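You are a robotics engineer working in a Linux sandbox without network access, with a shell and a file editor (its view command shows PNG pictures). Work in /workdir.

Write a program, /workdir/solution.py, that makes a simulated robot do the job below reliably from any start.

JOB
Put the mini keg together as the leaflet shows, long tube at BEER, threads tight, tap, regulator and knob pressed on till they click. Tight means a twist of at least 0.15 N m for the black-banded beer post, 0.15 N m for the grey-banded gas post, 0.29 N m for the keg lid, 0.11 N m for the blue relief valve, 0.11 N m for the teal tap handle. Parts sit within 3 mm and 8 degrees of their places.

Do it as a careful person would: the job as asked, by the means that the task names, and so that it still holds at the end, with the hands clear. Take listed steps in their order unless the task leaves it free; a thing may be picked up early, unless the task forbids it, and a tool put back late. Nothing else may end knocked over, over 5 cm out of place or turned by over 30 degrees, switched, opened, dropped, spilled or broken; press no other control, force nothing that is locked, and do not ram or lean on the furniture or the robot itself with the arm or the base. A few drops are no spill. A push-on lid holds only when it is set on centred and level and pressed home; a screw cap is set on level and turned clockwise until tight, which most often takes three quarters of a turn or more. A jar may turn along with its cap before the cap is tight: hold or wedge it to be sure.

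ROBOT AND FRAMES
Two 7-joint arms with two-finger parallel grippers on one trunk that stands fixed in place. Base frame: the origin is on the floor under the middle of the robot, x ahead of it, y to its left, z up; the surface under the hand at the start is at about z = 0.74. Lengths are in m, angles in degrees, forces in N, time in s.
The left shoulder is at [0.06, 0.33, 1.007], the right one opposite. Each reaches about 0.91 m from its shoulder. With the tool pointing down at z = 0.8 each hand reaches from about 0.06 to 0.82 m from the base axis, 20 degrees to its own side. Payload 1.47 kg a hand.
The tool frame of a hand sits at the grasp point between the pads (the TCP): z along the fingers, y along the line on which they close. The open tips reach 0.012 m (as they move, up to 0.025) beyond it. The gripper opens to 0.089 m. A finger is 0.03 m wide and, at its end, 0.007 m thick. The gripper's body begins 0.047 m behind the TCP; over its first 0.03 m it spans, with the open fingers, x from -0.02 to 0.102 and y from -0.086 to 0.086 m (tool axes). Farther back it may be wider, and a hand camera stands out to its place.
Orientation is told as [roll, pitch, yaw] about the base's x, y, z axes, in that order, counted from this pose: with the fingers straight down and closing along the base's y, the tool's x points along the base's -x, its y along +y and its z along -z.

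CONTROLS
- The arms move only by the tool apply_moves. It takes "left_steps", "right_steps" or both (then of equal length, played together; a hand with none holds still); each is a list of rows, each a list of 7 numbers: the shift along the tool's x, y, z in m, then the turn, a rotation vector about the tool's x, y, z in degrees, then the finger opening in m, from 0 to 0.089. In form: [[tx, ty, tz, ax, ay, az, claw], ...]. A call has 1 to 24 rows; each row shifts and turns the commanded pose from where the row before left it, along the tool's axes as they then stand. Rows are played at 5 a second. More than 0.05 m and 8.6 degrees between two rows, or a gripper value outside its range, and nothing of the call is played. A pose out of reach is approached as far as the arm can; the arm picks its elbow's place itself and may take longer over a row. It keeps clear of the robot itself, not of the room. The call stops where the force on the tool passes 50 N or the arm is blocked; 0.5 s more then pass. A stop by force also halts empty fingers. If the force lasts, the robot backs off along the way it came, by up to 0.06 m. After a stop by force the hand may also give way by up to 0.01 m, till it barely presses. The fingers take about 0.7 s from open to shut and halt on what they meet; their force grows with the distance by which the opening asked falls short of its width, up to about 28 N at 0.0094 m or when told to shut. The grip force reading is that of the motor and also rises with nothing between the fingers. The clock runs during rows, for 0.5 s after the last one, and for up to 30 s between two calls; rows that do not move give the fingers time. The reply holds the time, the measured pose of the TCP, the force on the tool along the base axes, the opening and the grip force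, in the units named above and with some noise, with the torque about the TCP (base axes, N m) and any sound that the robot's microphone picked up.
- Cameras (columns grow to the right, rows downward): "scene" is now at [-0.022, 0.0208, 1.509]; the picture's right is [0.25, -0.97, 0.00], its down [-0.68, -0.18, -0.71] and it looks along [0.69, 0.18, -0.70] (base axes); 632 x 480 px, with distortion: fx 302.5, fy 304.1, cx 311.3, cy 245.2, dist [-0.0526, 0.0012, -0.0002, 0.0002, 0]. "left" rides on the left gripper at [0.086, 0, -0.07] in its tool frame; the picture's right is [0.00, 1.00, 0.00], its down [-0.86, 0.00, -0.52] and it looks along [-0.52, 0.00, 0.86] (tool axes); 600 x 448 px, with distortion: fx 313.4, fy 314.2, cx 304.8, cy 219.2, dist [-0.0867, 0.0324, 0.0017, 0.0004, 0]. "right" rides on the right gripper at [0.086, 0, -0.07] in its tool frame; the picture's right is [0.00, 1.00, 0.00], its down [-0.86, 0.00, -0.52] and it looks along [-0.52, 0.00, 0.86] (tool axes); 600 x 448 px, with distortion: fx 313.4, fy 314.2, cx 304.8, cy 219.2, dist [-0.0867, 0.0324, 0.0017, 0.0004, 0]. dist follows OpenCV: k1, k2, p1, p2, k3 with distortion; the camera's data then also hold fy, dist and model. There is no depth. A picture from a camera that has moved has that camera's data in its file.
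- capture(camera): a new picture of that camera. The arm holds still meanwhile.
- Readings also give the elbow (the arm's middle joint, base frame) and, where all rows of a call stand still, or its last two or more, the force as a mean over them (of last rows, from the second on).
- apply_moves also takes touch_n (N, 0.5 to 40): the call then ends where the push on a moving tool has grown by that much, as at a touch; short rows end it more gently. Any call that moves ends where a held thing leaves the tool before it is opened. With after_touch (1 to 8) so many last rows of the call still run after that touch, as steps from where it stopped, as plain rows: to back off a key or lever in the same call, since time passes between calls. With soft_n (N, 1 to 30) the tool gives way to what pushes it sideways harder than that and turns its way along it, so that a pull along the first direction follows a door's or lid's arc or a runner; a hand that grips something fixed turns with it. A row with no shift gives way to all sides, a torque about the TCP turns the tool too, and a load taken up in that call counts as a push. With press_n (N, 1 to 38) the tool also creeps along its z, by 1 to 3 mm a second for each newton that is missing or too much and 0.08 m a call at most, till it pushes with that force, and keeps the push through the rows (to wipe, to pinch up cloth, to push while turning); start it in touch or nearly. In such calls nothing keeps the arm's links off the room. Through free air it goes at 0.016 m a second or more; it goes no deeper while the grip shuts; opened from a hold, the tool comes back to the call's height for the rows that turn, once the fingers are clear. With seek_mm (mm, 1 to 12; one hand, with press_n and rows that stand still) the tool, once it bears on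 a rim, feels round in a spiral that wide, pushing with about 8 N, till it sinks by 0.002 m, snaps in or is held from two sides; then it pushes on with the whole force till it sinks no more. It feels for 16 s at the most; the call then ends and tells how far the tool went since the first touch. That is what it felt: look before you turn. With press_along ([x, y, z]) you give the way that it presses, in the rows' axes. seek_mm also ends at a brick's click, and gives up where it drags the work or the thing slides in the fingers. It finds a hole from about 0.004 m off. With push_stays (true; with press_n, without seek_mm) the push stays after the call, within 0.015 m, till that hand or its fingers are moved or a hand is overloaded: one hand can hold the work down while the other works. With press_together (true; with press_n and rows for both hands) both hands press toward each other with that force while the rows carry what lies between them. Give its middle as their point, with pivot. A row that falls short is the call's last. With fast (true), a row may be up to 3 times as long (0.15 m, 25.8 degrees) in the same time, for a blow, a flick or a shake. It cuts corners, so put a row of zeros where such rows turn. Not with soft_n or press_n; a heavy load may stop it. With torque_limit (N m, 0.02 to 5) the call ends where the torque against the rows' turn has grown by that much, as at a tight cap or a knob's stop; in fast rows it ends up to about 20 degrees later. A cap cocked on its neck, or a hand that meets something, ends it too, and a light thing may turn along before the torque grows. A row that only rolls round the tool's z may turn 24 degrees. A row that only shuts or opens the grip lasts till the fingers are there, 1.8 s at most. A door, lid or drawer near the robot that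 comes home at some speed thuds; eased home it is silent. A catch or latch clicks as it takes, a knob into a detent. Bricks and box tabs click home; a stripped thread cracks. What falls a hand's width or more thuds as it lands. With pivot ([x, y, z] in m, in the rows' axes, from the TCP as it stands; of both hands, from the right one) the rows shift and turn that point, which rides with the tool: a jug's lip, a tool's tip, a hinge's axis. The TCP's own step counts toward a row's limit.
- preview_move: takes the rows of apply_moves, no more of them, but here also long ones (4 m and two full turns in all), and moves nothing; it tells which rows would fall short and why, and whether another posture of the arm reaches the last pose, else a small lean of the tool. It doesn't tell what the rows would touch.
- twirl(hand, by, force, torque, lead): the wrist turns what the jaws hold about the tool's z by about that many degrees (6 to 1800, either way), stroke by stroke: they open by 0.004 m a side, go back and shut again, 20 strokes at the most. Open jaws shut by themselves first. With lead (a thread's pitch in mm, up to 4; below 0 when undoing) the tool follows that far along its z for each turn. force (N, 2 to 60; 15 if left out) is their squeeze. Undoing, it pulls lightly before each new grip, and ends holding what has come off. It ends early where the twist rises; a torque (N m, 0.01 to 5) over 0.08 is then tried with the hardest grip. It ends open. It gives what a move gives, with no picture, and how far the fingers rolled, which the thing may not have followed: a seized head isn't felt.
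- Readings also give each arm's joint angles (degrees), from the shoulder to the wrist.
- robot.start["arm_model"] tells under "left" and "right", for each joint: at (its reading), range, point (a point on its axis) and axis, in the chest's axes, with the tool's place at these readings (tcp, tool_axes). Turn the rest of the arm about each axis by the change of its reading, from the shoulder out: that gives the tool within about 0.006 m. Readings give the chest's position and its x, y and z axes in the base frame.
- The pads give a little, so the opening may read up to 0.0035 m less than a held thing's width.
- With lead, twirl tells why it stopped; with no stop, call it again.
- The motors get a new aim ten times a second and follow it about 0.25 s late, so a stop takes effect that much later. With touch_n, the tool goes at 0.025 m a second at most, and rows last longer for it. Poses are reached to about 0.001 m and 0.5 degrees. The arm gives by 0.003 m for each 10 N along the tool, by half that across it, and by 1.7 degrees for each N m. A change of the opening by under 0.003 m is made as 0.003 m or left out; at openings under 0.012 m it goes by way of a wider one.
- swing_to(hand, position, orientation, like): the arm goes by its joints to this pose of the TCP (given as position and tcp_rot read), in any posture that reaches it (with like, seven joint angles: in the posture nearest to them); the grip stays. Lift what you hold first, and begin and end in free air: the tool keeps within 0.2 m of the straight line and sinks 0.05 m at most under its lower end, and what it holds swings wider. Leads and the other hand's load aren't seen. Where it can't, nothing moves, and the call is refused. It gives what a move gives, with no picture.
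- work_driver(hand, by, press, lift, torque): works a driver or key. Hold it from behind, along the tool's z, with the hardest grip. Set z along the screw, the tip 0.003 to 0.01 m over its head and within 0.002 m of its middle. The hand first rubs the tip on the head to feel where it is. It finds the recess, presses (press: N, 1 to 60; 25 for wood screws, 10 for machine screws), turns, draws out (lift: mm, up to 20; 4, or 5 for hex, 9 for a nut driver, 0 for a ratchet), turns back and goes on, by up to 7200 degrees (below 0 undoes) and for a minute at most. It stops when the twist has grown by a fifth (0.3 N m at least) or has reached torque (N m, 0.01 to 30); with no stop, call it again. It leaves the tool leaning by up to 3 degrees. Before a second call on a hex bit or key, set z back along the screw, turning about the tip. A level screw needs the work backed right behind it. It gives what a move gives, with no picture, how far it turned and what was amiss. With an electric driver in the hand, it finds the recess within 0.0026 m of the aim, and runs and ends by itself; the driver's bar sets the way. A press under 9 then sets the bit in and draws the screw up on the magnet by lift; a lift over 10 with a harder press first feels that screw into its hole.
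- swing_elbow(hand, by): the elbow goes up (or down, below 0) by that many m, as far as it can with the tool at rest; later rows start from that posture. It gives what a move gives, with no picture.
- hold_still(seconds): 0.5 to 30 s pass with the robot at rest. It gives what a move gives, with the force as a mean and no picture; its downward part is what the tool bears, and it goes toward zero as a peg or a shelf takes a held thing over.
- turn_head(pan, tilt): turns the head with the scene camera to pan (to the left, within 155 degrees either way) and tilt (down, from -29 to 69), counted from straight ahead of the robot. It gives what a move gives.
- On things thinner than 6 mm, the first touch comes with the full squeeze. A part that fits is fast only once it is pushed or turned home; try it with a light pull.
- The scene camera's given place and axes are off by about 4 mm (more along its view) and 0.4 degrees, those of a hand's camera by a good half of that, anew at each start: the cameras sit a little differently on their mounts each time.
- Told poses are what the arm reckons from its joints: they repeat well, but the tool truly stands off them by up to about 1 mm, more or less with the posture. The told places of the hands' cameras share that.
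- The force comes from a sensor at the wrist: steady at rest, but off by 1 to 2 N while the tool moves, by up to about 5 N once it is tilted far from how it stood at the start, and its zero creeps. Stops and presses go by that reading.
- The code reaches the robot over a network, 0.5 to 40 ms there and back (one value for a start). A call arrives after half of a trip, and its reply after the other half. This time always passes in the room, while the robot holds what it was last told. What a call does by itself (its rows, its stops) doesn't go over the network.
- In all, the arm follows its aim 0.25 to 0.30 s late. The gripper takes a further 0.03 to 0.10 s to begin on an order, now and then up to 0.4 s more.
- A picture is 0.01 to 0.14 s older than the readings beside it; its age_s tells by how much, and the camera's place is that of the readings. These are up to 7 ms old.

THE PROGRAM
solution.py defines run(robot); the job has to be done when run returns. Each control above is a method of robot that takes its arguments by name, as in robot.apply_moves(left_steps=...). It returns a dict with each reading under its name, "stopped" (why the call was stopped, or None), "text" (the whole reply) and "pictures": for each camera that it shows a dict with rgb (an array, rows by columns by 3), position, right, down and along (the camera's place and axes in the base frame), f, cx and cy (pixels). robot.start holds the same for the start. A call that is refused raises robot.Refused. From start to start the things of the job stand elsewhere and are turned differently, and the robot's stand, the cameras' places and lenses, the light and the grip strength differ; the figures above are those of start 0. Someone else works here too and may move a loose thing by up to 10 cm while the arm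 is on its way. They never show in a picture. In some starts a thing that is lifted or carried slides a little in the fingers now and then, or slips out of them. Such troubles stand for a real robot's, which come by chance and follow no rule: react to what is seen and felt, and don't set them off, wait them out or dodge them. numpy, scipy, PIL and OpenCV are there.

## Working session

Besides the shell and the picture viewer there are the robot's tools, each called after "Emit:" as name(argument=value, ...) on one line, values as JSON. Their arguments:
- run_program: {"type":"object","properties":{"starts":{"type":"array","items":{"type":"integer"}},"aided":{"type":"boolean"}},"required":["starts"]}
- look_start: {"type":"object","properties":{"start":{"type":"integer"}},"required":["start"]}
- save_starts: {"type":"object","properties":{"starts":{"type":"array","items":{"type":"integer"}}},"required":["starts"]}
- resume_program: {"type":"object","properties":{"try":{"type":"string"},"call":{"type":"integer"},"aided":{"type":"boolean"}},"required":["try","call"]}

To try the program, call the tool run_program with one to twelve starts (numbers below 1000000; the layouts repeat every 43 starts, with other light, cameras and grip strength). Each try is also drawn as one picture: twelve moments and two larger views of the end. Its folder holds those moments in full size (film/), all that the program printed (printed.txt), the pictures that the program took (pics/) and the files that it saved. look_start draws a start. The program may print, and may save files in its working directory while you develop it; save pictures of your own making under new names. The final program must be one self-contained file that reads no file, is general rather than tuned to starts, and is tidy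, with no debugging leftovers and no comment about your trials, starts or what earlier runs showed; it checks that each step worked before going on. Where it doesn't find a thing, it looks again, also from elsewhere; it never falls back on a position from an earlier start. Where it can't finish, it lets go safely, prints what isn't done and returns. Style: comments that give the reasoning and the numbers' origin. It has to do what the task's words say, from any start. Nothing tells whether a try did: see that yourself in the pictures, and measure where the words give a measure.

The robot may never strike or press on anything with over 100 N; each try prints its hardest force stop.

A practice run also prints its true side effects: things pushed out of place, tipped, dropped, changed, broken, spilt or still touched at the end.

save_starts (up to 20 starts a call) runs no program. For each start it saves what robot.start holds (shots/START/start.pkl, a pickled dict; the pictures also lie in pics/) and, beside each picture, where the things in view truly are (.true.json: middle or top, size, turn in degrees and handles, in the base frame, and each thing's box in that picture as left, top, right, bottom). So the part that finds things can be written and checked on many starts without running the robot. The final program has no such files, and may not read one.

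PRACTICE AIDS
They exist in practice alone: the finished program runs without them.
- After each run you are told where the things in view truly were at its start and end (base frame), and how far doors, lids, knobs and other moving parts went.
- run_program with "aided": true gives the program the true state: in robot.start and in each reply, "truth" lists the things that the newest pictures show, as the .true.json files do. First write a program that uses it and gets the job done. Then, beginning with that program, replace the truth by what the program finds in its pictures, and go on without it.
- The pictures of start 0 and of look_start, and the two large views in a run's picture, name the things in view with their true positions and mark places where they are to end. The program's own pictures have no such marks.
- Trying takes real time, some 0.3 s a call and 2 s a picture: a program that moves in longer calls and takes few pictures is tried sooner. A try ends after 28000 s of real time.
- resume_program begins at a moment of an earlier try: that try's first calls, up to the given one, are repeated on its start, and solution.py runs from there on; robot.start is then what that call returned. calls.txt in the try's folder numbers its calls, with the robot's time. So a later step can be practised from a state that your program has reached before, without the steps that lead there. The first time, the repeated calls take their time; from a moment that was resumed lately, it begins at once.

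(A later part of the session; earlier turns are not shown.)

```bash
cd /workdir && ls && ls src tmp runs && wc -l src/* tmp/*.py
```

```text
pics
runs
shots
solution.py
src
start0
tmp
runs:
003_start0
004_start0
005_start0
006_start6
007_start6
008_start14
009_start14
010_start14
011_start14
012_start14
013_start14
014_start14
015_start0
015_start11
015_start19
015_start2
015_start21
015_start26
015_start27
015_start9

src:
a_head.py
b1_shape.py
b2_grip.py
c_view.py

tmp:
a.png
b.png
base.py
dev.py
exp.py
lay.py
m.png
mont.py
mounts.pkl
run.py
sel.py
stats.py
t1.py
t10.py
t11.py
t12.py
t2.py
t3.py
t4.py
t5.py
t6.py
t7.py
t8.py
t9.py
   40 src/a_head.py
  130 src/b1_shape.py
   25 src/b2_grip.py
  116 src/c_view.py
   78 tmp/base.py
   64 tmp/dev.py
   25 tmp/exp.py
   26 tmp/lay.py
   17 tmp/mont.py
   27 tmp/run.py
   13 tmp/sel.py
   16 tmp/stats.py
   14 tmp/t1.py
   12 tmp/t10.py
   14 tmp/t11.py
   34 tmp/t12.py
   25 tmp/t2.py
   12 tmp/t3.py
   38 tmp/t4.py
   18 tmp/t5.py
   21 tmp/t6.py
   11 tmp/t7.py
   10 tmp/t8.py
   34 tmp/t9.py
  820 total
```

```bash
cd /workdir && cat src/a_head.py src/b1_shape.py src/b2_grip.py
```

```text
import cv2
import numpy as np
from scipy.optimize import least_squares
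from scipy.spatial.transform import Rotation

MM = 0.001
UP = np.array([0.0, 0.0, 1.0])
TABLE = 0.74


def wrap(angle):
    return (angle + 180.0) % 360.0 - 180.0


def unit(v):
    return v / np.maximum(np.linalg.norm(v, axis=-1, keepdims=True), 1e-12)


def level(azimuth):
    """Horizontal unit vector(s) at an azimuth in degrees."""
    a = np.radians(azimuth)
    return np.stack([np.cos(a), np.sin(a), 0 * a], -1)


def bearing(v):
    return np.degrees(np.arctan2(v[..., 1], v[..., 0]))


def at_height(point, z):
    return np.array([point[0], point[1], z])


def apart(a, b):
    """Horizontal distance."""
    return np.linalg.norm((a - b)[..., :2], axis=-1)


def square_grid(radius, step):
    line = np.arange(-round(radius / step), round(radius / step) + 1) * step
    return np.stack(np.meshgrid(line, line, indexing="ij"), -1).reshape(-1, 2)


# ---------------------------------------------------------------------------------------------- shapes

PAINTS = ["steel", "dark", "grey", "white", "red", "blue", "teal", "yellow"]


class Shape:
    """A turned solid. Bands are (top, radius below, radius above, paint) in mm from the foot up;
    bores are the radii of the openings in its foot and its top."""

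    def __init__(self, bands, bores=(0, 0), ring=False):
        lows = [0] + [band[0] for band in bands[:-1]]
        self.bands = [(z * MM, top * MM, r0 * MM, r1 * MM, paint) for z, (top, r0, r1, paint) in zip(lows, bands)]
        self.bores = [r * MM for r in bores]
        self.ring = ring
        self.height = self.bands[-1][1]
        self.radius = max(max(band[2:4]) for band in self.bands)
        self.templates = {}

    def radius_at(self, z):
        heights = [h for band in self.bands for h in (band[0], band[1] - 1e-6)]
        return np.interp(z, heights, [r for band in self.bands for r in band[2:4]], left=0, right=0)

    def in_sight(self, points, eye):
        """Marches from each point toward the eye and tells whether the solid is out of the way."""
        rays = points[:, None] + unit(eye - points)[:, None] * np.geomspace(0.7 * MM, 0.15, 24)[:, None]
        return (np.hypot(rays[..., 0], rays[..., 1]) > self.radius_at(rays[..., 2]) - 0.1 * MM).all(1)

    def outline(self, eye, spacing):
        """Points and tangents on the contours and rims seen from an eye in the shape's xz plane."""
        points, tangents = [], []

        def facing(z, r, slope, cosine):
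            return eye[0] * cosine - r - slope * (eye[2] - z) > 0

        def rim(z, r, slopes=None):
            count = max(8, int(2 * np.pi * r / spacing))
            out = level((np.arange(count) + 0.5) * 360 / count)
            if slopes:  # a smooth joint shows only where the surface turns away there
                out = out[facing(z, r, slopes[0], out[:, 0]) != facing(z, r, slopes[1], out[:, 0])]
            points.append(out * r + UP * z)
            tangents.append(np.cross(UP, out) * 2 * np.pi * r / count)

        below = None
        for z0, z1, r0, r1, paint in self.bands:
            slope, count = (r1 - r0) / (z1 - z0), min(14, max(1, round((z1 - z0) / spacing)))
            z = z0 + (np.arange(count) + 0.5) * (z1 - z0) / count
            cosine = (r0 + slope * (eye[2] - z0)) / max(eye[0], 1e-6)
            for side in (-1, 1) if abs(cosine) < 1 else ():
                out = level(side * np.degrees(np.arccos(cosine)))
                points.append(np.outer(r0 + slope * (z - z0), out) + np.outer(z, UP))
                tangents.append(np.tile((out * slope + UP) * (z1 - z0) / count, (count, 1)))
            step = below is not None and abs(below[0] - r0) > 0.4 * MM
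            rim(z0, r0, (below[1], slope) if below and not step and below[2] == paint else None)
            if step:
                rim(z0, below[0])
            below = (r1, slope, paint)
        rim(self.height, below[0])
        for z, r in zip((0, self.height), self.bores):
            if r:
                rim(z, r)
        points, tangents = np.vstack(points), np.vstack(tangents)
        seen = self.in_sight(points, eye)
        return points[seen], tangents[seen]

    def patches(self, eye, count):
        """Points spread evenly over what the eye sees of the surface, with normals and paints."""
        rings = []  # height, radius, normal's radial and axial part, area, paint
        inner = self.bores[0]
        rings += [] if self.ring or not inner else [(0, inner / 2, 0, -1, inner ** 2, "dark")]
        below = "dark"
        for z0, z1, r0, r1, paint in self.bands + [(self.height, self.height, self.bores[1], 0, None)]:
            for share in (0.3, 0.7):
                r = inner + share * (r0 - inner)
                rings.append((z0, r, 0, np.sign(inner - r0), r * abs(r0 - inner), paint if r0 > inner else below))
                if paint:
                    r = r0 + share * (r1 - r0)
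                    rings.append((z0 + share * (z1 - z0), r, 1, (r0 - r1) / (z1 - z0), r * (z1 - z0), paint))
            inner, below = r1, paint
        if self.bores[1] and not self.ring:
            rings.append((self.height, self.bores[1] / 2, 0, 1, self.bores[1] ** 2, "dark"))
        out = level(np.arange(7.5, 360, 15.0))
        points = np.vstack([out * r + UP * z for z, r, *_ in rings])
        normals = np.vstack([(out * radial + UP * axial) * area for _, _, radial, axial, area, _ in rings])
        paints = np.repeat([PAINTS.index(ring[5] or "dark") for ring in rings], len(out))
        shown = np.maximum((normals * unit(eye - points)).sum(1), 0) * self.in_sight(points, eye)
        picks = np.searchsorted(np.cumsum(shown), (np.arange(count) + 0.5) / count * shown.sum())
        return points[picks], unit(normals[picks]), paints[picks]

    def template(self, angle, distance, fine):
        """Outline and patches for an eye at this angle (degrees) off the axis and this distance from the middle."""
        key = (angle, distance, fine)
        if key not in self.templates:
            eye = UP * self.height / 2 + distance * np.array([np.sin(np.radians(angle)), 0, np.cos(np.radians(angle))])
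            spacing = max(self.radius / 3, 3 * MM) / (2.5 if fine else 1)
            self.templates[key] = self.outline(eye, spacing) + self.patches(eye, 48 if fine else 20)
        return self.templates[key]


def tube_shape(length):
    return Shape([(length - 5, 3.8, 3.8, "steel"), (length, 7, 7, "steel")], (2.6, 2.6))


def post_shape(band):
    return Shape([(18, 12.9, 12.9, "steel"), (25, 10.8, 10.8, band), (37, 9.7, 9.7, "steel"), (40, 9.7, 8, "steel")],
                 (7, 3))


SHAPES = {
    "long tube": tube_shape(145),
    "short tube": tube_shape(39),
    "poppet": Shape([(8, 2.3, 2.3, "white"), (16, 6, 6, "white"), (21, 5.5, 3.5, "white"), (25, 3.5, 3.2, "white")]),
    "gas post": post_shape("grey"),
    "beer post": post_shape("dark"),
    "gasket": Shape([(6, 29, 29, "red")], (24, 24), ring=True),
    "lid": Shape([(18, 29, 29, "steel")], (23, 4.2)),
    "valve": Shape([(6, 3.5, 3.5, "yellow"), (15, 10.5, 10.5, "blue"), (21, 10.5, 8.5, "blue")]),
    "tap": Shape([(15, 16, 16, "dark"), (30, 13.5, 13.5, "dark"), (52, 10.2, 10.2, "steel"), (64, 4, 4, "steel")],
                 (10, 0)),
    "regulator": Shape([(15, 16, 16, "grey"), (32, 14, 14, "grey"), (52, 14, 14, "steel"), (64, 3.5, 3.5, "yellow")],
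                       (10, 0)),
    "handle": Shape([(13, 10.3, 10.3, "teal"), (50, 10.3, 13, "teal"), (55, 13, 11, "teal")], (4.5, 0)),
    "knob": Shape([(10, 14, 14, "yellow"), (15, 14, 12.5, "yellow")], (3.7, 0)),
}
PORT = Shape([(12, 8, 8, "steel")], (0, 4.3))
NECK = Shape([(16, 23, 23, "steel")], (0, 19.7))
# What sticks out sideways: its shape, how far from the axis it begins and at what height.
NOSES = {"tap": (Shape([(30, 4, 4, "steel")]), 11 * MM, 42 * MM),
         "regulator": (Shape([(11, 11, 11, "steel")]), 14 * MM, 41 * MM)}


def tip_depth(gap):
    """How far the finger tips reach beyond the TCP: they ride on 55 mm links, 12 mm beyond it when open."""
    return np.sqrt(0.055 ** 2 - (gap / 2 - 0.009) ** 2) - 0.030


def finger_boxes(gap):
    """The fingers as boxes (low corner, high corner) in the tool frame, measured from the pad's face and tip."""
    boxes = []
    for half, inner, outer, back, front in ((15, 0, 7, 10, 0), (15, 0, 11, 38, 10), (12, 1, 18, 50, 38),
                                            (13, 3, 32, 64, 50), (15, 3, 48, 100, 64)):
        box = np.array([[-half, inner, -back], [half, outer, -front]]) * MM + [0, gap / 2, tip_depth(gap)]
        boxes += [box, np.sort(box * [1, -1, 1], axis=0)]
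    return boxes


# The palm, the two steps of the gripper's body, the box on its back, the camera, the wrist.
BODY_BOXES = np.array([[[-20, -20, -80], [20, 20, -47]], [[-30, -52, -110], [30, 52, -80]],
                       [[-38, -52, -160], [38, 52, -110]], [[-55, -16, -118], [-30, 16, -80]],
                       [[30, -46, -115], [112, 46, -62]], [[-55, -55, -290], [55, 55, -160]]]) * MM


def corners(box):
    return np.stack(np.meshgrid(*box.T), -1).reshape(-1, 3)
```

```bash
cd /workdir && cat src/c_view.py && cat tmp/dev.py
```

```text
# ---------------------------------------------------------------------------------------------- pictures

class View:
    """One picture, freed of its distortion, with maps of edge direction and of paint."""

    def __init__(self, picture, mount=np.zeros(6)):
        self.focal = np.array([picture["f"], picture.get("fy", picture["f"])])
        self.centre = np.array([picture["cx"], picture["cy"]])
        left, _, right = np.linalg.svd(np.column_stack([picture["right"], picture["down"], picture["along"]]))
        self.told = np.array(picture["position"], float), left @ right
        self.remount(mount)
        lens = np.array([[self.focal[0], 0, self.centre[0]], [0, self.focal[1], self.centre[1]], [0, 0, 1]])
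        size = picture["rgb"].shape[1::-1]
        maps = cv2.initUndistortRectifyMap(lens, np.array(picture.get("dist", np.zeros(5))), None, lens, size, cv2.CV_32F)
        self.rgb = cv2.remap(picture["rgb"], *maps, cv2.INTER_CUBIC, borderMode=cv2.BORDER_REPLICATE).astype(np.float32)
        self.open = np.ones(self.rgb.shape[:2], np.float32)
        self.edges = {False: self.edge_map(1.0), True: self.edge_map(0.0)}
        self.paints = self.paint_maps()

    def remount(self, mount):
        """Applies the mount's error: a shift and a turn in the camera's own axes."""
        position, axes = self.told
        self.position = position + axes @ mount[:3]
        self.axes = axes @ Rotation.from_rotvec(mount[3:]).as_matrix()

    def edge_map(self, blur):
        """Edge direction as a doubled-angle vector whose length saturates with the relative contrast."""
        smooth = cv2.GaussianBlur(self.rgb, (0, 0), 0.7)
        local = cv2.GaussianBlur(self.rgb.mean(2), (0, 0), 3)[..., None] + 12
        gx, gy = (cv2.Scharr(smooth, cv2.CV_32F, *d, scale=1 / 32) / local for d in ((1, 0), (0, 1)))
        tensor = np.dstack([(gx * gx - gy * gy).sum(2), 2 * (gx * gy).sum(2), (gx * gx + gy * gy).sum(2)])
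        if blur:
            tensor = cv2.GaussianBlur(tensor, (0, 0), blur)
        power = tensor[..., 2:] + 1e-9
        return tensor[..., :2] / (np.sqrt(power) * (np.sqrt(power) + 0.12) if not blur else power + 0.08 ** 2)

    def paint_maps(self):
        """How much each pixel looks like each of PAINTS. In log colour ratios the wood lies at
        red/green 0.25 and blue/green -0.6, bare metal near 0 and 0; light is relative to the surroundings."""
        logs = np.log(cv2.GaussianBlur(self.rgb, (0, 0), 0.7).clip(0) + 4)
        red, blue = logs[..., 0] - logs[..., 1], logs[..., 2] - logs[..., 1]
        light = logs.max(2)
        around = cv2.medianBlur(cv2.resize(light * 45, None, fx=0.25, fy=0.25).astype(np.uint8), 25)
        self.light = light = light - cv2.resize(around, light.shape[::-1]) / np.float32(45)

        def ramp(value, low, high):
            return np.clip((value - low) / (high - low), 0, 1)

        plain = ramp(blue, -0.42, -0.2) * ramp(blue, 0.45, 0.25) * ramp(abs(red), 0.3, 0.18)
        return np.stack([plain * ramp(light, -1.8, -1.3), ramp(light, -0.45, -1.0),
                         np.maximum(plain, ramp(light, -0.2, -0.6) * ramp(red, 0.4, 0.3)), plain * ramp(light, -0.2, 0.15),
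                         ramp(red, 0.6, 0.8), ramp(blue, 0.2, 0.45) * ramp(red, -0.1, -0.35),
                         ramp(red, -0.25, -0.55) * ramp(abs(blue), 0.45, 0.25),
                         ramp(blue, -1.0, -1.5) * ramp(light, -0.25, 0.05) * ramp(red, 0.45, 0.33)])

    def hide(self, points):
        """Leaves the outline of these points out of all matching."""
        cv2.fillConvexPoly(self.open, cv2.convexHull(self.project(points).clip(-5e3, 5e3).astype(np.int32)), 0)

    def project(self, points):
        local = (points - self.position) @ self.axes
        return local[..., :2] / np.maximum(local[..., 2:], 1e-3) * self.focal + self.centre

    def ray(self, pixels):
        flat = (pixels - self.centre) / self.focal
        return np.concatenate([flat, np.ones_like(flat[..., :1])], -1) @ self.axes.T

    @staticmethod
    def sample(image, pixels):
        return cv2.remap(image, pixels.astype(np.float32), None, cv2.INTER_LINEAR)

    def frames(self, shape, feet, axes, fine):
        """Groups poses by the angle under which they are seen; yields their indices, frames and template."""
        sight = self.position - feet - axes * shape.height / 2
        distance = np.linalg.norm(sight, axis=1)
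        along = (sight * axes).sum(1)
        toward = unit(sight - axes * along[:, None] + 1e-9)
        frames = np.stack([toward, np.cross(axes, toward), axes], 1)
        angle = np.degrees(np.arccos(np.clip(along / distance, -1, 1)))
        # A fine search is local, so one template serves it and the score has no jumps.
        angle = np.full(len(feet), np.round(np.median(angle) / 2) * 2) if fine else np.round(angle / 8) * 8
        reach = round(float(np.median(distance)), 2) if fine else 0.3
        for value in np.unique(angle):
            group = np.flatnonzero(angle == value)
            for chunk in np.array_split(group, len(group) // 4000 + 1):
                yield chunk, frames[chunk], shape.template(value, reach, fine)

    def match(self, shape, feet, axes, fine=False):
        """For each pose: how well the edges follow the outline (-1 to 1) and the share of it that is in view."""
        fit, seen = np.zeros(len(feet)), np.zeros(len(feet))
        for index, frames, (points, tangents, *_) in self.frames(shape, feet, np.broadcast_to(axes, feet.shape), fine):
            world = feet[index, None] + points @ frames
            pixels = self.project(world)
            run = self.project(world + tangents @ frames) - pixels
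            length = np.linalg.norm(run, axis=-1) + 1e-6
            shown = self.sample(self.open, pixels) * length
            edge = self.sample(self.edges[fine], pixels)
            agree = (edge[..., 0] * (run[..., 1] ** 2 - run[..., 0] ** 2) - 2 * edge[..., 1] * run[..., 0] * run[..., 1])
            fit[index] = (agree / length ** 2 * shown).sum(1) / (shown.sum(1) + 1e-6)
            seen[index] = shown.sum(1) / length.sum(1)
        return fit, seen

    def colour(self, shape, feet, axes):
        """For each pose, the share of the surface that has the right paint. Polished steel mirrors
        the wood from its sides, so it counts only where it faces up."""
        share = np.zeros(len(feet))
        height, width = self.open.shape
        for index, frames, (_, _, points, normals, paints) in self.frames(shape, feet, np.broadcast_to(axes, feet.shape), False):
            pixels = np.round(self.project(feet[index, None] + points @ frames)).astype(int)
            column, row = pixels[..., 0].clip(0, width - 1), pixels[..., 1].clip(0, height - 1)
            weight = np.where((paints == 0) & (frames[:, :, 2] @ normals.T < 0.7), 0, self.open[row, column])
            weight *= (column == pixels[..., 0]) & (row == pixels[..., 1])
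            share[index] = (self.paints[paints, row, column] * weight).sum(1) / (weight.sum(1) + 0.3)
        return share
import pickle,glob,sys,re,time
for _f in sorted(glob.glob('/workdir/src/[a-c]*_*.py')): exec(open(_f).read())
np.set_printoptions(precision=4,suppress=True,linewidth=200)
NAMES={'long dip tube':'long tube','short dip tube':'short tube','poppet':'poppet','grey-banded gas post':'gas post','black-banded beer post':'beer post','lid gasket':'gasket','keg lid':'lid','blue relief valve':'valve','black beer tap':'tap','grey gas regulator':'regulator','teal tap handle':'handle','yellow pressure knob':'knob'}
def load(run,pat=''):
    out=[]
    for f in sorted(glob.glob(glob.glob('/workdir/runs/%s'%run)[0]+'/p[0-9]*.pkl')):
        p=pickle.load(open(f,'rb')); p['no']=f[-7:-4]
        if re.search(pat,p['no']+' '+p['tag']): out.append(p)
    return out
def truefoot(t):
    n=NAMES[t['name']]; c=np.array(t['centre']); off={'tap':0.016,'regulator':0.0045}.get(n,0)
    return at_height(c-off*level(np.array(t['yaw']-90.)),t['foot_top_z'][0])
def crop(v,shape,foot,axis=UP,size=260,half=None,draw=True,label=''):
    axis=np.array(axis,float); mid=foot+axis*shape.height/2; c=v.project(mid); d=np.linalg.norm(mid-v.position)
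    half=half or 1.25*np.hypot(shape.radius,shape.height/2)/d*v.focal[0]+4; k=size/2/half
    M=np.array([[k,0,size/2-k*c[0]],[0,k,size/2-k*c[1]]]); im=cv2.warpAffine(v.rgb,M,(size,size),flags=cv2.INTER_CUBIC)
    im=(255*np.clip(im/max(np.percentile(im,98),60),0,1)**0.8).astype(np.uint8)
    if draw:
      for idx,fr,(P,T,Q,pa) in v.frames(shape,foot[None],axis[None],True):
        for q in v.project(foot+P@fr[0]): cv2.circle(im,tuple(int(x) for x in np.round(16*(k*(q-c)+size/2))),8,(255,0,255),-1,cv2.LINE_AA,4)
    cv2.putText(im,label,(2,12),0,0.4,(255,255,0)); return im
def sheet(ims,cols,name='a'):
    ims=list(ims)
    while len(ims)%cols: ims.append(ims[0]*0)
    cv2.imwrite('/workdir/tmp/%s.png'%name,np.vstack([np.hstack(ims[i:i+cols]) for i in range(0,len(ims),cols)])[...,::-1])
def local(v,shape,foot,r=0.008,axis=UP):
    for rad,st,fine in ((r,0.0007,False),(0.0012,0.0003,True),(0.0003,0.0001,True)):
        g=square_grid(rad,st); F=foot+np.c_[g,0*g[:,0]]; s,_=v.match(shape,F,axis,fine); foot=F[s.argmax()]
    return foot,s.max()
def kegtruth(ps):
    for p in ps:
        for t in p['truth'] or []:
            if t['name']=='mini keg': return np.array([*t['centre'][:2],0.9])
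def calib(ps,k,shapes=None,verbose=False):
    vs=[View(p) for p in ps]; S=shapes or (PORT,NECK,PORT); mount=np.zeros(6); kp=np.array([k[0],k[1],0.])
    pts=lambda kp:[np.array([kp[0],kp[1],0.9])+s*0.068*level(np.array(90+kp[2])) for s in (-1,0,1)]
    for it in range(2):
        obs=[]
        for v in vs:
            v.remount(mount)
            for i,(sh,f) in enumerate(zip(S,pts(kp))):
                g,s=local(v,sh,f,0.009 if it==0 else 0.002); px=v.project(g+UP*sh.height)
                if s>0.25 and 10<px[0]<590 and 10<px[1]<(270 if abs(px[0]-300)<60 else 330): obs.append((v,i,px,s))
        def res(x):
            r=[]
            for v,i,px,s in obs:
                v.remount(x[:6]); r+=list((v.project(pts(x[6:])[i]+UP*S[i].height)-px)/0.5)
            return np.r_[r,x[:3]/0.003,x[3:6]/0.005]
        o=least_squares(res,np.r_[mount,kp],x_scale=[.001]*8+[.1],loss='soft_l1'); mount,kp=o.x[:6],o.x[6:]
    r=res(o.x)[:-6]*0.5
    if verbose: print('mount',mount*1000,'keg',(kp[:2]-k[:2])*1000,'%.2f'%kp[2],'n',len(obs),'rms %.2f'%r.std(),'s',np.round([o_[3] for o_ in obs],2))
    return mount,kp,vs
def frame_of(rpy): return Rotation.from_euler('xyz', rpy, degrees=True).as_matrix() @ np.diag([-1.,1,-1])
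def handview(p,m):
    v=View(p,m); r=p['read']; h=p['cam']; R=frame_of(r[h+'_tcp_rot'])
    for b in finger_boxes(r[h+'_finger_gap']): v.hide(corners(b+np.array([[-1],[1]])*0.001)@R.T+r[h+'_position'])
    return v
def alltruth(ps):
    T={}
    for p in ps:
        for t in p['truth']:
            if t['name'] in NAMES: T[(t['name'],tuple(t['centre']))]=t
    return list(T.values())
```

```bash
cd /workdir && cat tmp/base.py && cat tmp/run.py && cat tmp/t12.py
```

```text
import numpy as np, cv2, pickle
from scipy.spatial.transform import Rotation as Rot
np.set_printoptions(precision=4,suppress=True,linewidth=200)
R0 = np.diag([-1.0, 1.0, -1.0])
SH={'left':np.array([0.06,0.33,1.007]),'right':np.array([0.06,-0.33,1.007])}
def rot(rpy):
    return Rot.from_euler('xyz', rpy, degrees=True).as_matrix() @ R0
def axes(phi, tau):
    f,t=np.radians(phi),np.radians(tau)
    h=np.array([np.cos(f),np.sin(f),0]); up=np.array([0,0,1.])
    x=np.cos(t)*h+np.sin(t)*up; z=np.sin(t)*h-np.cos(t)*up
    return np.column_stack([x,np.cross(z,x),z])
def azim(h,p):
    return np.degrees(np.arctan2(p[1]-SH[h][1],p[0]-SH[h][0]))
def wrap(a): return (a+180)%360-180
def tipz(gap): return 0.012+np.sqrt(0.055**2-(gap/2-0.009)**2)-0.042
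def stretch(h,p,R):
    d=p-0.247*R[:,2]-SH[h]; dz=d@R[:,2]
    return np.hypot(np.linalg.norm(d-dz*R[:,2])-0.076,dz)
class Bot:
    def __init__(s, robot):
        s.r = robot; s.last = robot.start; s.n = 0; s.cmd={}; s.claw={}; s.log=[]
        for h in SH: s.sync(h); s.claw[h]=min(0.089,s.last[h+'_finger_gap'])
    def sync(s,h): s.cmd[h]=s.pose(h)
    def pose(s, h):
        return np.array(s.last[h + '_position'], float), rot(s.last[h + '_tcp_rot'])
    def ang(s,h):
        p,R=s.cmd[h]; phi=np.degrees(np.arctan2(R[0,1],-R[1,1])); tau=np.degrees(np.arctan2(R[2,0],-R[2,2]))
        g=azim(h,p)+s.last[h+'_joint angles'][6]*(1 if h=='left' else -1)
        return g+wrap(phi-g),tau
    def play(s,h,poses,claw=None,**k):
        if claw is not None: s.claw[h]=claw
        for i in range(0,len(poses),24):
            p0,Ra=s.cmd[h]; rows=[]
            for p,R in poses[i:i+24]:
                rows.append([*map(float,Ra.T@(p-p0)),*map(float,np.degrees(Rot.from_matrix(Ra.T@R).as_rotvec())),float(s.claw[h])]); p0,Ra=p,R
            s.last=s.r.apply_moves(**{h+'_steps':rows},**k); s.cmd[h]=(p0,Ra)
            if s.last['stopped']: s.sync(h); break
        return s.last
    def go(s, h, p, phi=None, tau=None, claw=None, step=0.045, wait=0, quiet=False, resync=True, **k):
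        if resync: s.sync(h)
        p=np.array(p,float); p0=s.cmd[h][0]; f0,t0=s.ang(h)
        phi=f0 if phi is None else azim(h,p)+wrap(phi-azim(h,p)); tau=t0 if tau is None else tau
        n=int(max(1,np.ceil(np.linalg.norm(p-p0)/step),np.ceil(np.hypot(phi-f0,tau-t0)/7.5)))
        poses=[(p0+(p-p0)*u,axes(f0+(phi-f0)*u,t0+(tau-t0)*u)) for u in np.arange(1,n+1)/n]
        s.play(h,poses+poses[-1:]*wait,claw,**k)
        if not quiet or any('reach' in k for k in s.last): s.say(h,'go %s %.0f %.0f'%(p,phi,tau))
        return s.last
    def say(s,h,msg=''):
        L=s.last; extra=[l for l in L['text'].split('\n') if not l.startswith(('left','right','chest','head','t:','truth'))]
        print('t%.1f'%L['t'],h[0],msg,'err',(s.pose(h)[0]-s.cmd[h][0])*1000,'F',L[h+'_contact_force'],'T',L[h+'_wrist_torque'],'gap',L[h+'_finger_gap'],L[h+'_gripper_force'],(L['stopped'] or '')[:90],[e[:400] for e in extra if not e.startswith('stopped')] or '')
    def grip(s,h,w,n=1):
        s.play(h,[s.cmd[h]]*n,w); s.say(h,'grip %.3f'%w)
    def cap(s, c, tag=''):
        s.shot = s.r.capture(camera=c); p=dict(s.shot['pictures'][c]); p['cam']=c; p['tag']=tag; p['truth']=s.shot.get('truth')
        p['read']={k:v for k,v in s.last.items() if k not in('pictures','truth')}
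        s.log.append(p); pickle.dump(p,open('p%03d.pkl'%len(s.log),'wb'))
        return p
class Cam:
    def __init__(s,p,dp=(0,0,0),dr=(0,0,0)):
        s.rgb=p['rgb']; R=np.column_stack([p['right'],p['down'],p['along']]); u,_,v=np.linalg.svd(R); R=u@v
        s.p=np.array(p['position'])+R@np.array(dp,float); s.R=R@Rot.from_rotvec(dr).as_matrix()
        s.f=np.array([p['f'],p.get('fy',p['f'])]); s.c=np.array([p['cx'],p['cy']]); s.d=np.array(p.get('dist',np.zeros(5)))
    def proj(s,P):
        Q=(np.asarray(P)-s.p)@s.R; x=Q[...,0]/Q[...,2]; y=Q[...,1]/Q[...,2]; r=x*x+y*y; k1,k2,p1,p2,k3=s.d
        g=1+r*(k1+r*(k2+r*k3))
        return np.stack([x*g+2*p1*x*y+p2*(r+2*x*x),y*g+p1*(r+2*y*y)+2*p2*x*y],-1)*s.f+s.c
    def ray(s,uv):
        uv=np.asarray(uv,float); K=np.array([[s.f[0],0,s.c[0]],[0,s.f[1],s.c[1]],[0,0,1]])
        n=cv2.undistortPoints(uv.reshape(-1,1,2),K,s.d).reshape(uv.shape)
        return np.concatenate([n,np.ones(n.shape[:-1]+(1,))],-1)@s.R.T
    def plane(s,uv,z):
        d=s.ray(uv); return s.p+d*((z-s.p[2])/d[...,2:3])
    def warp(s,P):
        uv=s.proj(P).astype(np.float32); return cv2.remap(s.rgb,uv[...,0],uv[...,1],cv2.INTER_CUBIC)
    def ortho(s,c,half,res):
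        a=np.arange(-half,half+res/2,res); X,Y=np.meshgrid(-a,-a,indexing='ij')
        return s.warp(np.stack([X+c[0],Y+c[1],np.full_like(X,c[2])],-1))
import time
def lookpose(h,target,phi,tau,height,aim=19):
    R=axes(phi,tau); d=R@np.array([-np.sin(np.radians(aim)),0,np.cos(np.radians(aim))])
    p=np.array(target)-d*height/-d[2]-R@np.array([0.086,0,-0.07])
    while stretch(h,p,R)>0.63:
        v=SH[h]-p; v[2]=0; p=p+0.005*v/np.linalg.norm(v)
    return p
def fast(b,h,p,phi,tau,claw=None,wait=2):
    p0=b.cmd[h][0]; f0,t0=b.ang(h); phi=azim(h,p)+wrap(phi-azim(h,p))
    n=int(max(1,np.ceil(np.linalg.norm(p-p0)/0.08),np.ceil(np.hypot(phi-f0,tau-t0)/20)))
    poses=[(p0+(p-p0)*u,axes(f0+(phi-f0)*u,t0+(tau-t0)*u)) for u in np.arange(1,n+1)/n]
    b.play(h,poses+poses[-1:]*wait,claw,fast=True); b.say(h,'n=%d %s %.0f %.0f q %s el %s'%(n,p,phi,tau,b.last[h+'_joint angles'],b.last[h+'_elbow']))
def run(robot):
    b=X(robot); t0=time.time()
    k=np.array([t for t in robot.start['truth'] if t['name']=='mini keg'][0]['centre']); k[2]=0.912
    pickle.dump({kk:v for kk,v in robot.start.items()},open('start.pkl','wb'))
    for h,s in (('right',-1),('left',1)):
        p=b.pose(h)[0]; fast(b,h,np.array([p[0],p[1],max(p[2],1.08)]),b.ang(h)[0],0,claw=0.0,wait=0)
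        az=azim(h,k); 
        sg=np.sign(b.ang(h)[0]-azim(h,p))
        for rel,tau,H in ((100*sg,0,0.2),(0,20,0.16),(-100*sg,0,0.2)):
            fast(b,h,lookpose(h,k,az+rel,tau,H),az+rel,tau); b.cap(h,'keg')
        for dx,dy in ((-0.11,0.12),(0.10,0.20),(0.10,0.38),(-0.11,0.36)):
            fast(b,h,lookpose(h,[k[0]+dx,k[1]+s*dy,0.74],0,20,0.36),0,20); b.cap(h,'table')
        fast(b,h,np.array([0.36,s*0.55,1.1]),0,0)
    b.last=robot.turn_head(pan=0,tilt=50); b.cap('scene','scene')
    print('real',time.time()-t0)
exec(open('/workdir/tmp/dev.py').read())
M=pickle.load(open('tmp/mounts.pkl','rb'))
def behind(v,pts,k):
    # share of sight lines that cross the keg
    d=v.position-pts; t=np.clip((0.908-pts[:,2])/d[:,2],0,1)
    u=np.clip(((k-pts)[:,:2]*d[:,:2]).sum(1)/((d[:,:2]**2).sum(1)+1e-9),0,t)
    return apart(pts+d*u[:,None],k)<0.102
def judge(vs,sh,F,k,detail=False):
    S=0;W=0;E=0;C=0
    for v in vs:
        e,seen=v.match(sh,F,UP); c=v.colour(sh,F,UP); w=(seen>0.6)*seen*~behind(v,F+UP*sh.height*0.8,k)
        S=S+w*e*c; W=W+w; E=E+w*e; C=C+w*c
    return (S/(W+0.3),E/(W+1e-6),C/(W+1e-6),W) if detail else S/(W+0.3)
R={}
for st in (0,2,11,19,26,27,21):
  allp=load('015_start%d'%st); T=alltruth(allp); k=kegtruth(allp)
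  vs=[handview(p,M[st,p['cam']][0]) for p in allp if p['tag']=='table']; t0=time.time()
  for n,sh in SHAPES.items():
    z={'long tube':0.748,'poppet':0.76}.get(n,TABLE)
    g=square_grid(0.48,0.004); g=g[(abs(g[:,0])<0.26)&(np.hypot(*g.T)>0.105)]; F=np.c_[g+k[:2],0*g[:,0]+z]
    c=np.zeros(len(F))
    for v in vs:
        px=v.project(F); ok=np.flatnonzero((px>-20).all(1)&(px<[620,460]).all(1)); c[ok]=np.maximum(c[ok],v.colour(sh,F[ok],UP)*~behind(v,F[ok]+UP*sh.height*0.8,k))
    F=F[c>0.3]; F=(F[:,None]+np.array([[1,1,0],[1,-1,0],[-1,1,0],[-1,-1,0]])*0.001).reshape(-1,3)
    s=judge(vs,sh,F,k); peaks=[]
    for i in range(5):
        f=F[s.argmax()]; g=square_grid(0.0015,0.0005); G=f+np.c_[g,0*g[:,0]]; o=judge(vs,sh,G,k,True); j=o[0].argmax(); peaks.append((G[j],[x[j] for x in o])); s[apart(F,f)<0.02]=-1
    for f,o in peaks:
        t=min(T,key=lambda t:apart(truefoot(t),f)); d=apart(truefoot(t),f); lab=NAMES[t['name']] if d<0.012 else 'other(%.2f,%.2f)'%tuple((f-k)[:2])
        R.setdefault(n,[]).append((st,lab,d,o,len(F)))
  print(st,time.time()-t0)
for n in R:
    tr=[r for r in R[n] if r[1]==n]; fa=sorted([r for r in R[n] if r[1]!=n],key=lambda r:-r[3][0])[:5]
    print(n,R[n][0][4],'TRUE',' '.join('%d:%.2f(e%.2f c%.2f %.1fmm)'%(r[0],*r[3][:3],r[2]*1000) for r in sorted(tr,key=lambda r:r[3][0])[:4]),len(tr)); print('     FALSE',' '.join('%d:%s %.2f(e%.2f c%.2f)'%(r[0],r[1],*r[3][:3]) for r in fa))
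```

```bash
cd /workdir && cat tmp/exp.py; cat tmp/sel.py; cat tmp/lay.py; ls runs/015_start0 runs/015_start0/pics runs/014_start14; ls shots; ls shots/0
```

```text
class X(Bot):
    T={}
    def upd(s,tr):
        for t in tr or []: s.T[t['name']]=t
    def tell(s,name,tr=None,near=None):
        for t in tr or s.shot['truth']:
            if t['name']==name: print('   truth',name,t['centre'],t.get('yaw'),t.get('tilt'),t.get('foot_top_z'),{k:v for k,v in t.items() if k not in('name','centre','yaw','tilt','foot_top_z','size','box')})
    def pick(s,h,name,xy,ztip,w,phi,g=0.02,close=0.0,off=(0,0)):
        z=ztip+tipz(g)
        s.go(h,[min(xy[0],0.6),xy[1],1.04],phi,0,claw=w,quiet=True); s.go(h,[*xy,z+0.06],wait=2,quiet=True); tr=s.cap(h,name+' pre')['truth']
        xy=np.array(min([t for t in tr if t['name']==name],key=lambda t:np.hypot(*(np.array(t['centre'][:2])-xy)))['centre'][:2])+off
        s.go(h,[*xy,z+0.03],wait=1,quiet=True); s.go(h,[*xy,z],wait=1,touch_n=5,quiet=True)
        s.grip(h,close); s.cap(h,name+' gripped')
        s.go(h,[*xy,z+0.04],wait=2,quiet=True); s.cap(h,name+' lifted'); s.go(h,[min(xy[0],0.6),xy[1],1.07],quiet=True)
        return z
    def put(s,h,name,xy,z0,z1,phi,n=2,high=1.07):
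        s.go(h,[*xy,high],phi,0,quiet=True); s.go(h,[*xy,z0+0.005],wait=2,quiet=True); s.go(h,[*xy,z0],wait=2,quiet=True); s.cap(h,name+' over'); s.tell(name)
        s.go(h,[*xy,z1],touch_n=n,step=0.003,quiet=True); s.say(h,name+' put z=%.4f of %.4f'%(s.pose(h)[0][2],z1)); s.cap(h,name+' in'); s.tell(name)
    def leave(s,h,name,w,z=1.05):
        s.grip(h,w); p=s.pose(h)[0]; s.go(h,[p[0],p[1],p[2]+0.04],quiet=True); s.cap(h,name+' left'); s.tell(name); s.go(h,[p[0],p[1],max(z,p[2]+0.04)],quiet=True)
    def twirl(s,h,**k):
        s.last=s.r.twirl(hand=h,**k); s.sync(h); s.claw[h]=min(0.089,s.last[h+'_finger_gap']); s.say(h,'twirl %s z=%.4f'%(k,s.pose(h)[0][2]))
    def elbow(s,h):
        s.last=s.r.swing_elbow(hand=h,by=0.3); s.say(h,'elbow %s'%s.last[h+'_joint angles'])
BEER=np.array([0.55,-0.068]); GAS=np.array([0.55,0.068]); NECK=np.array([0.55,0.0])
import pickle,numpy as np,sys,glob,cv2,re
d,pat=sys.argv[1:3]; cols=int(sys.argv[3]) if len(sys.argv)>3 else 4; sc=float(sys.argv[4]) if len(sys.argv)>4 else 0.75
crop=list(map(int,sys.argv[5].split(','))) if len(sys.argv)>5 else None
d=glob.glob('/workdir/runs/%s*'%d)[0]
ims=[]
for f in sorted(glob.glob(d+'/p[0-9]*.pkl')):
    p=pickle.load(open(f,'rb'))
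    if re.search(pat,f[-7:-4]+' '+p['tag']):
        im=p['rgb'][:448,:600]
        if crop: im=im[crop[1]:crop[3],crop[0]:crop[2]]
        im=cv2.resize(im,None,fx=sc,fy=sc,interpolation=cv2.INTER_AREA if sc<1 else cv2.INTER_CUBIC); cv2.putText(im,f[-7:-4]+' '+p['cam'][0]+' '+p['tag'],(3,12),0,0.45,(255,255,0)); ims.append(im)
while len(ims)%cols: ims.append(ims[0]*0)
cv2.imwrite('/workdir/tmp/a.png',np.vstack([np.hstack(ims[i:i+cols]) for i in range(0,len(ims),cols)])[...,::-1])
import json,numpy as np,cv2
def things(s):
    seen={}
    for c in ['scene','right','left']:
        d=json.load(open(f'/workdir/shots/{s}/pics/000_{c}.true.json'))
        for t in d['things']: seen[(t['name'],tuple(t['centre']))]=t
    return list(seen.values())
if __name__=='__main__':
    col={'long':(255,0,255),'poppet':(120,120,120),'short':(255,0,0),'lid g':(0,0,255),'black-':(0,0,0),'grey-':(150,150,150),'black b':(0,80,0),'grey g':(0,160,160),'keg lid':(90,90,90),'blue r':(255,100,0),'teal':(160,160,0),'yellow':(0,220,255),'mini':(50,50,50),'valve':(30,60,120)}
    W=np.full((4*330,4*480,3),255,np.uint8)
    import sys
    off=int(sys.argv[1])
    for s in range(off,off+16):
        k=s-off
        im=W[(k//4)*330:(k//4+1)*330,(k%4)*480:(k%4+1)*480]
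        P=lambda c:(int(240-c[1]*480),int(330-(c[0]-0.28)*480))
        cv2.rectangle(im,(0,0),(479,329),(0,0,0)); cv2.putText(im,str(s),(5,20),0,0.7,(0,0,0))
        for t in things(s):
            if t.get('tilt',0) not in (0,) and 'hose' not in t['name']: print(s,t)
            for n,c in col.items():
                if t['name'].startswith(n):
                    cv2.circle(im,P(t['centre']),int(t['size'][0]*240),c,2 if n in('mini','lid g') else -1)
                    if n in('black b','grey g'):
                        a=np.radians(t['yaw']); cv2.line(im,P(t['centre']),P(np.array(t['centre'][:2])+0.04*np.array([np.cos(a),np.sin(a)])),c)
                    cv2.putText(im,t['name'][:7],(P(t['centre'])[0]+8,P(t['centre'])[1]),0,0.3,(0,0,0))
    cv2.imwrite('/workdir/tmp/a.png',W)
runs/014_start14:
calls.txt
film
film.png
p001.pkl
p002.pkl
p003.pkl
p004.pkl
p005.pkl
p006.pkl
p007.pkl
p008.pkl
p009.pkl
p010.pkl
p011.pkl
p012.pkl
p013.pkl
p014.pkl
p015.pkl
p016.pkl
p017.pkl
p018.pkl
pics
printed.txt
solution.py

runs/015_start0:
calls.txt
film
film.png
p001.pkl
p002.pkl
p003.pkl
p004.pkl
p005.pkl
p006.pkl
p007.pkl
p008.pkl
p009.pkl
p010.pkl
p011.pkl
p012.pkl
p013.pkl
p014.pkl
p015.pkl
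pics
printed.txt
solution.py
start.pkl

runs/015_start0/pics:
000_left.json
000_left.png
000_right.json
000_right.png
000_scene.json
000_scene.png
003_right.json
003_right.png
005_right.json
005_right.png
008_right.json
008_right.png
010_right.json
010_right.png
012_right.json
012_right.png
015_right.json
015_right.png
017_right.json
017_right.png
022_left.json
022_left.png
024_left.json
024_left.png
026_left.json
026_left.png
029_left.json
029_left.png
031_left.json
031_left.png
033_left.json
033_left.png
036_left.json
036_left.png
039_scene.json
039_scene.png
0
1
10
11
12
13
14
15
16
17
18
19
2
20
21
22
23
24
25
26
27
28
29
3
30
31
4
5
6
7
8
9
pics
start.pkl
```

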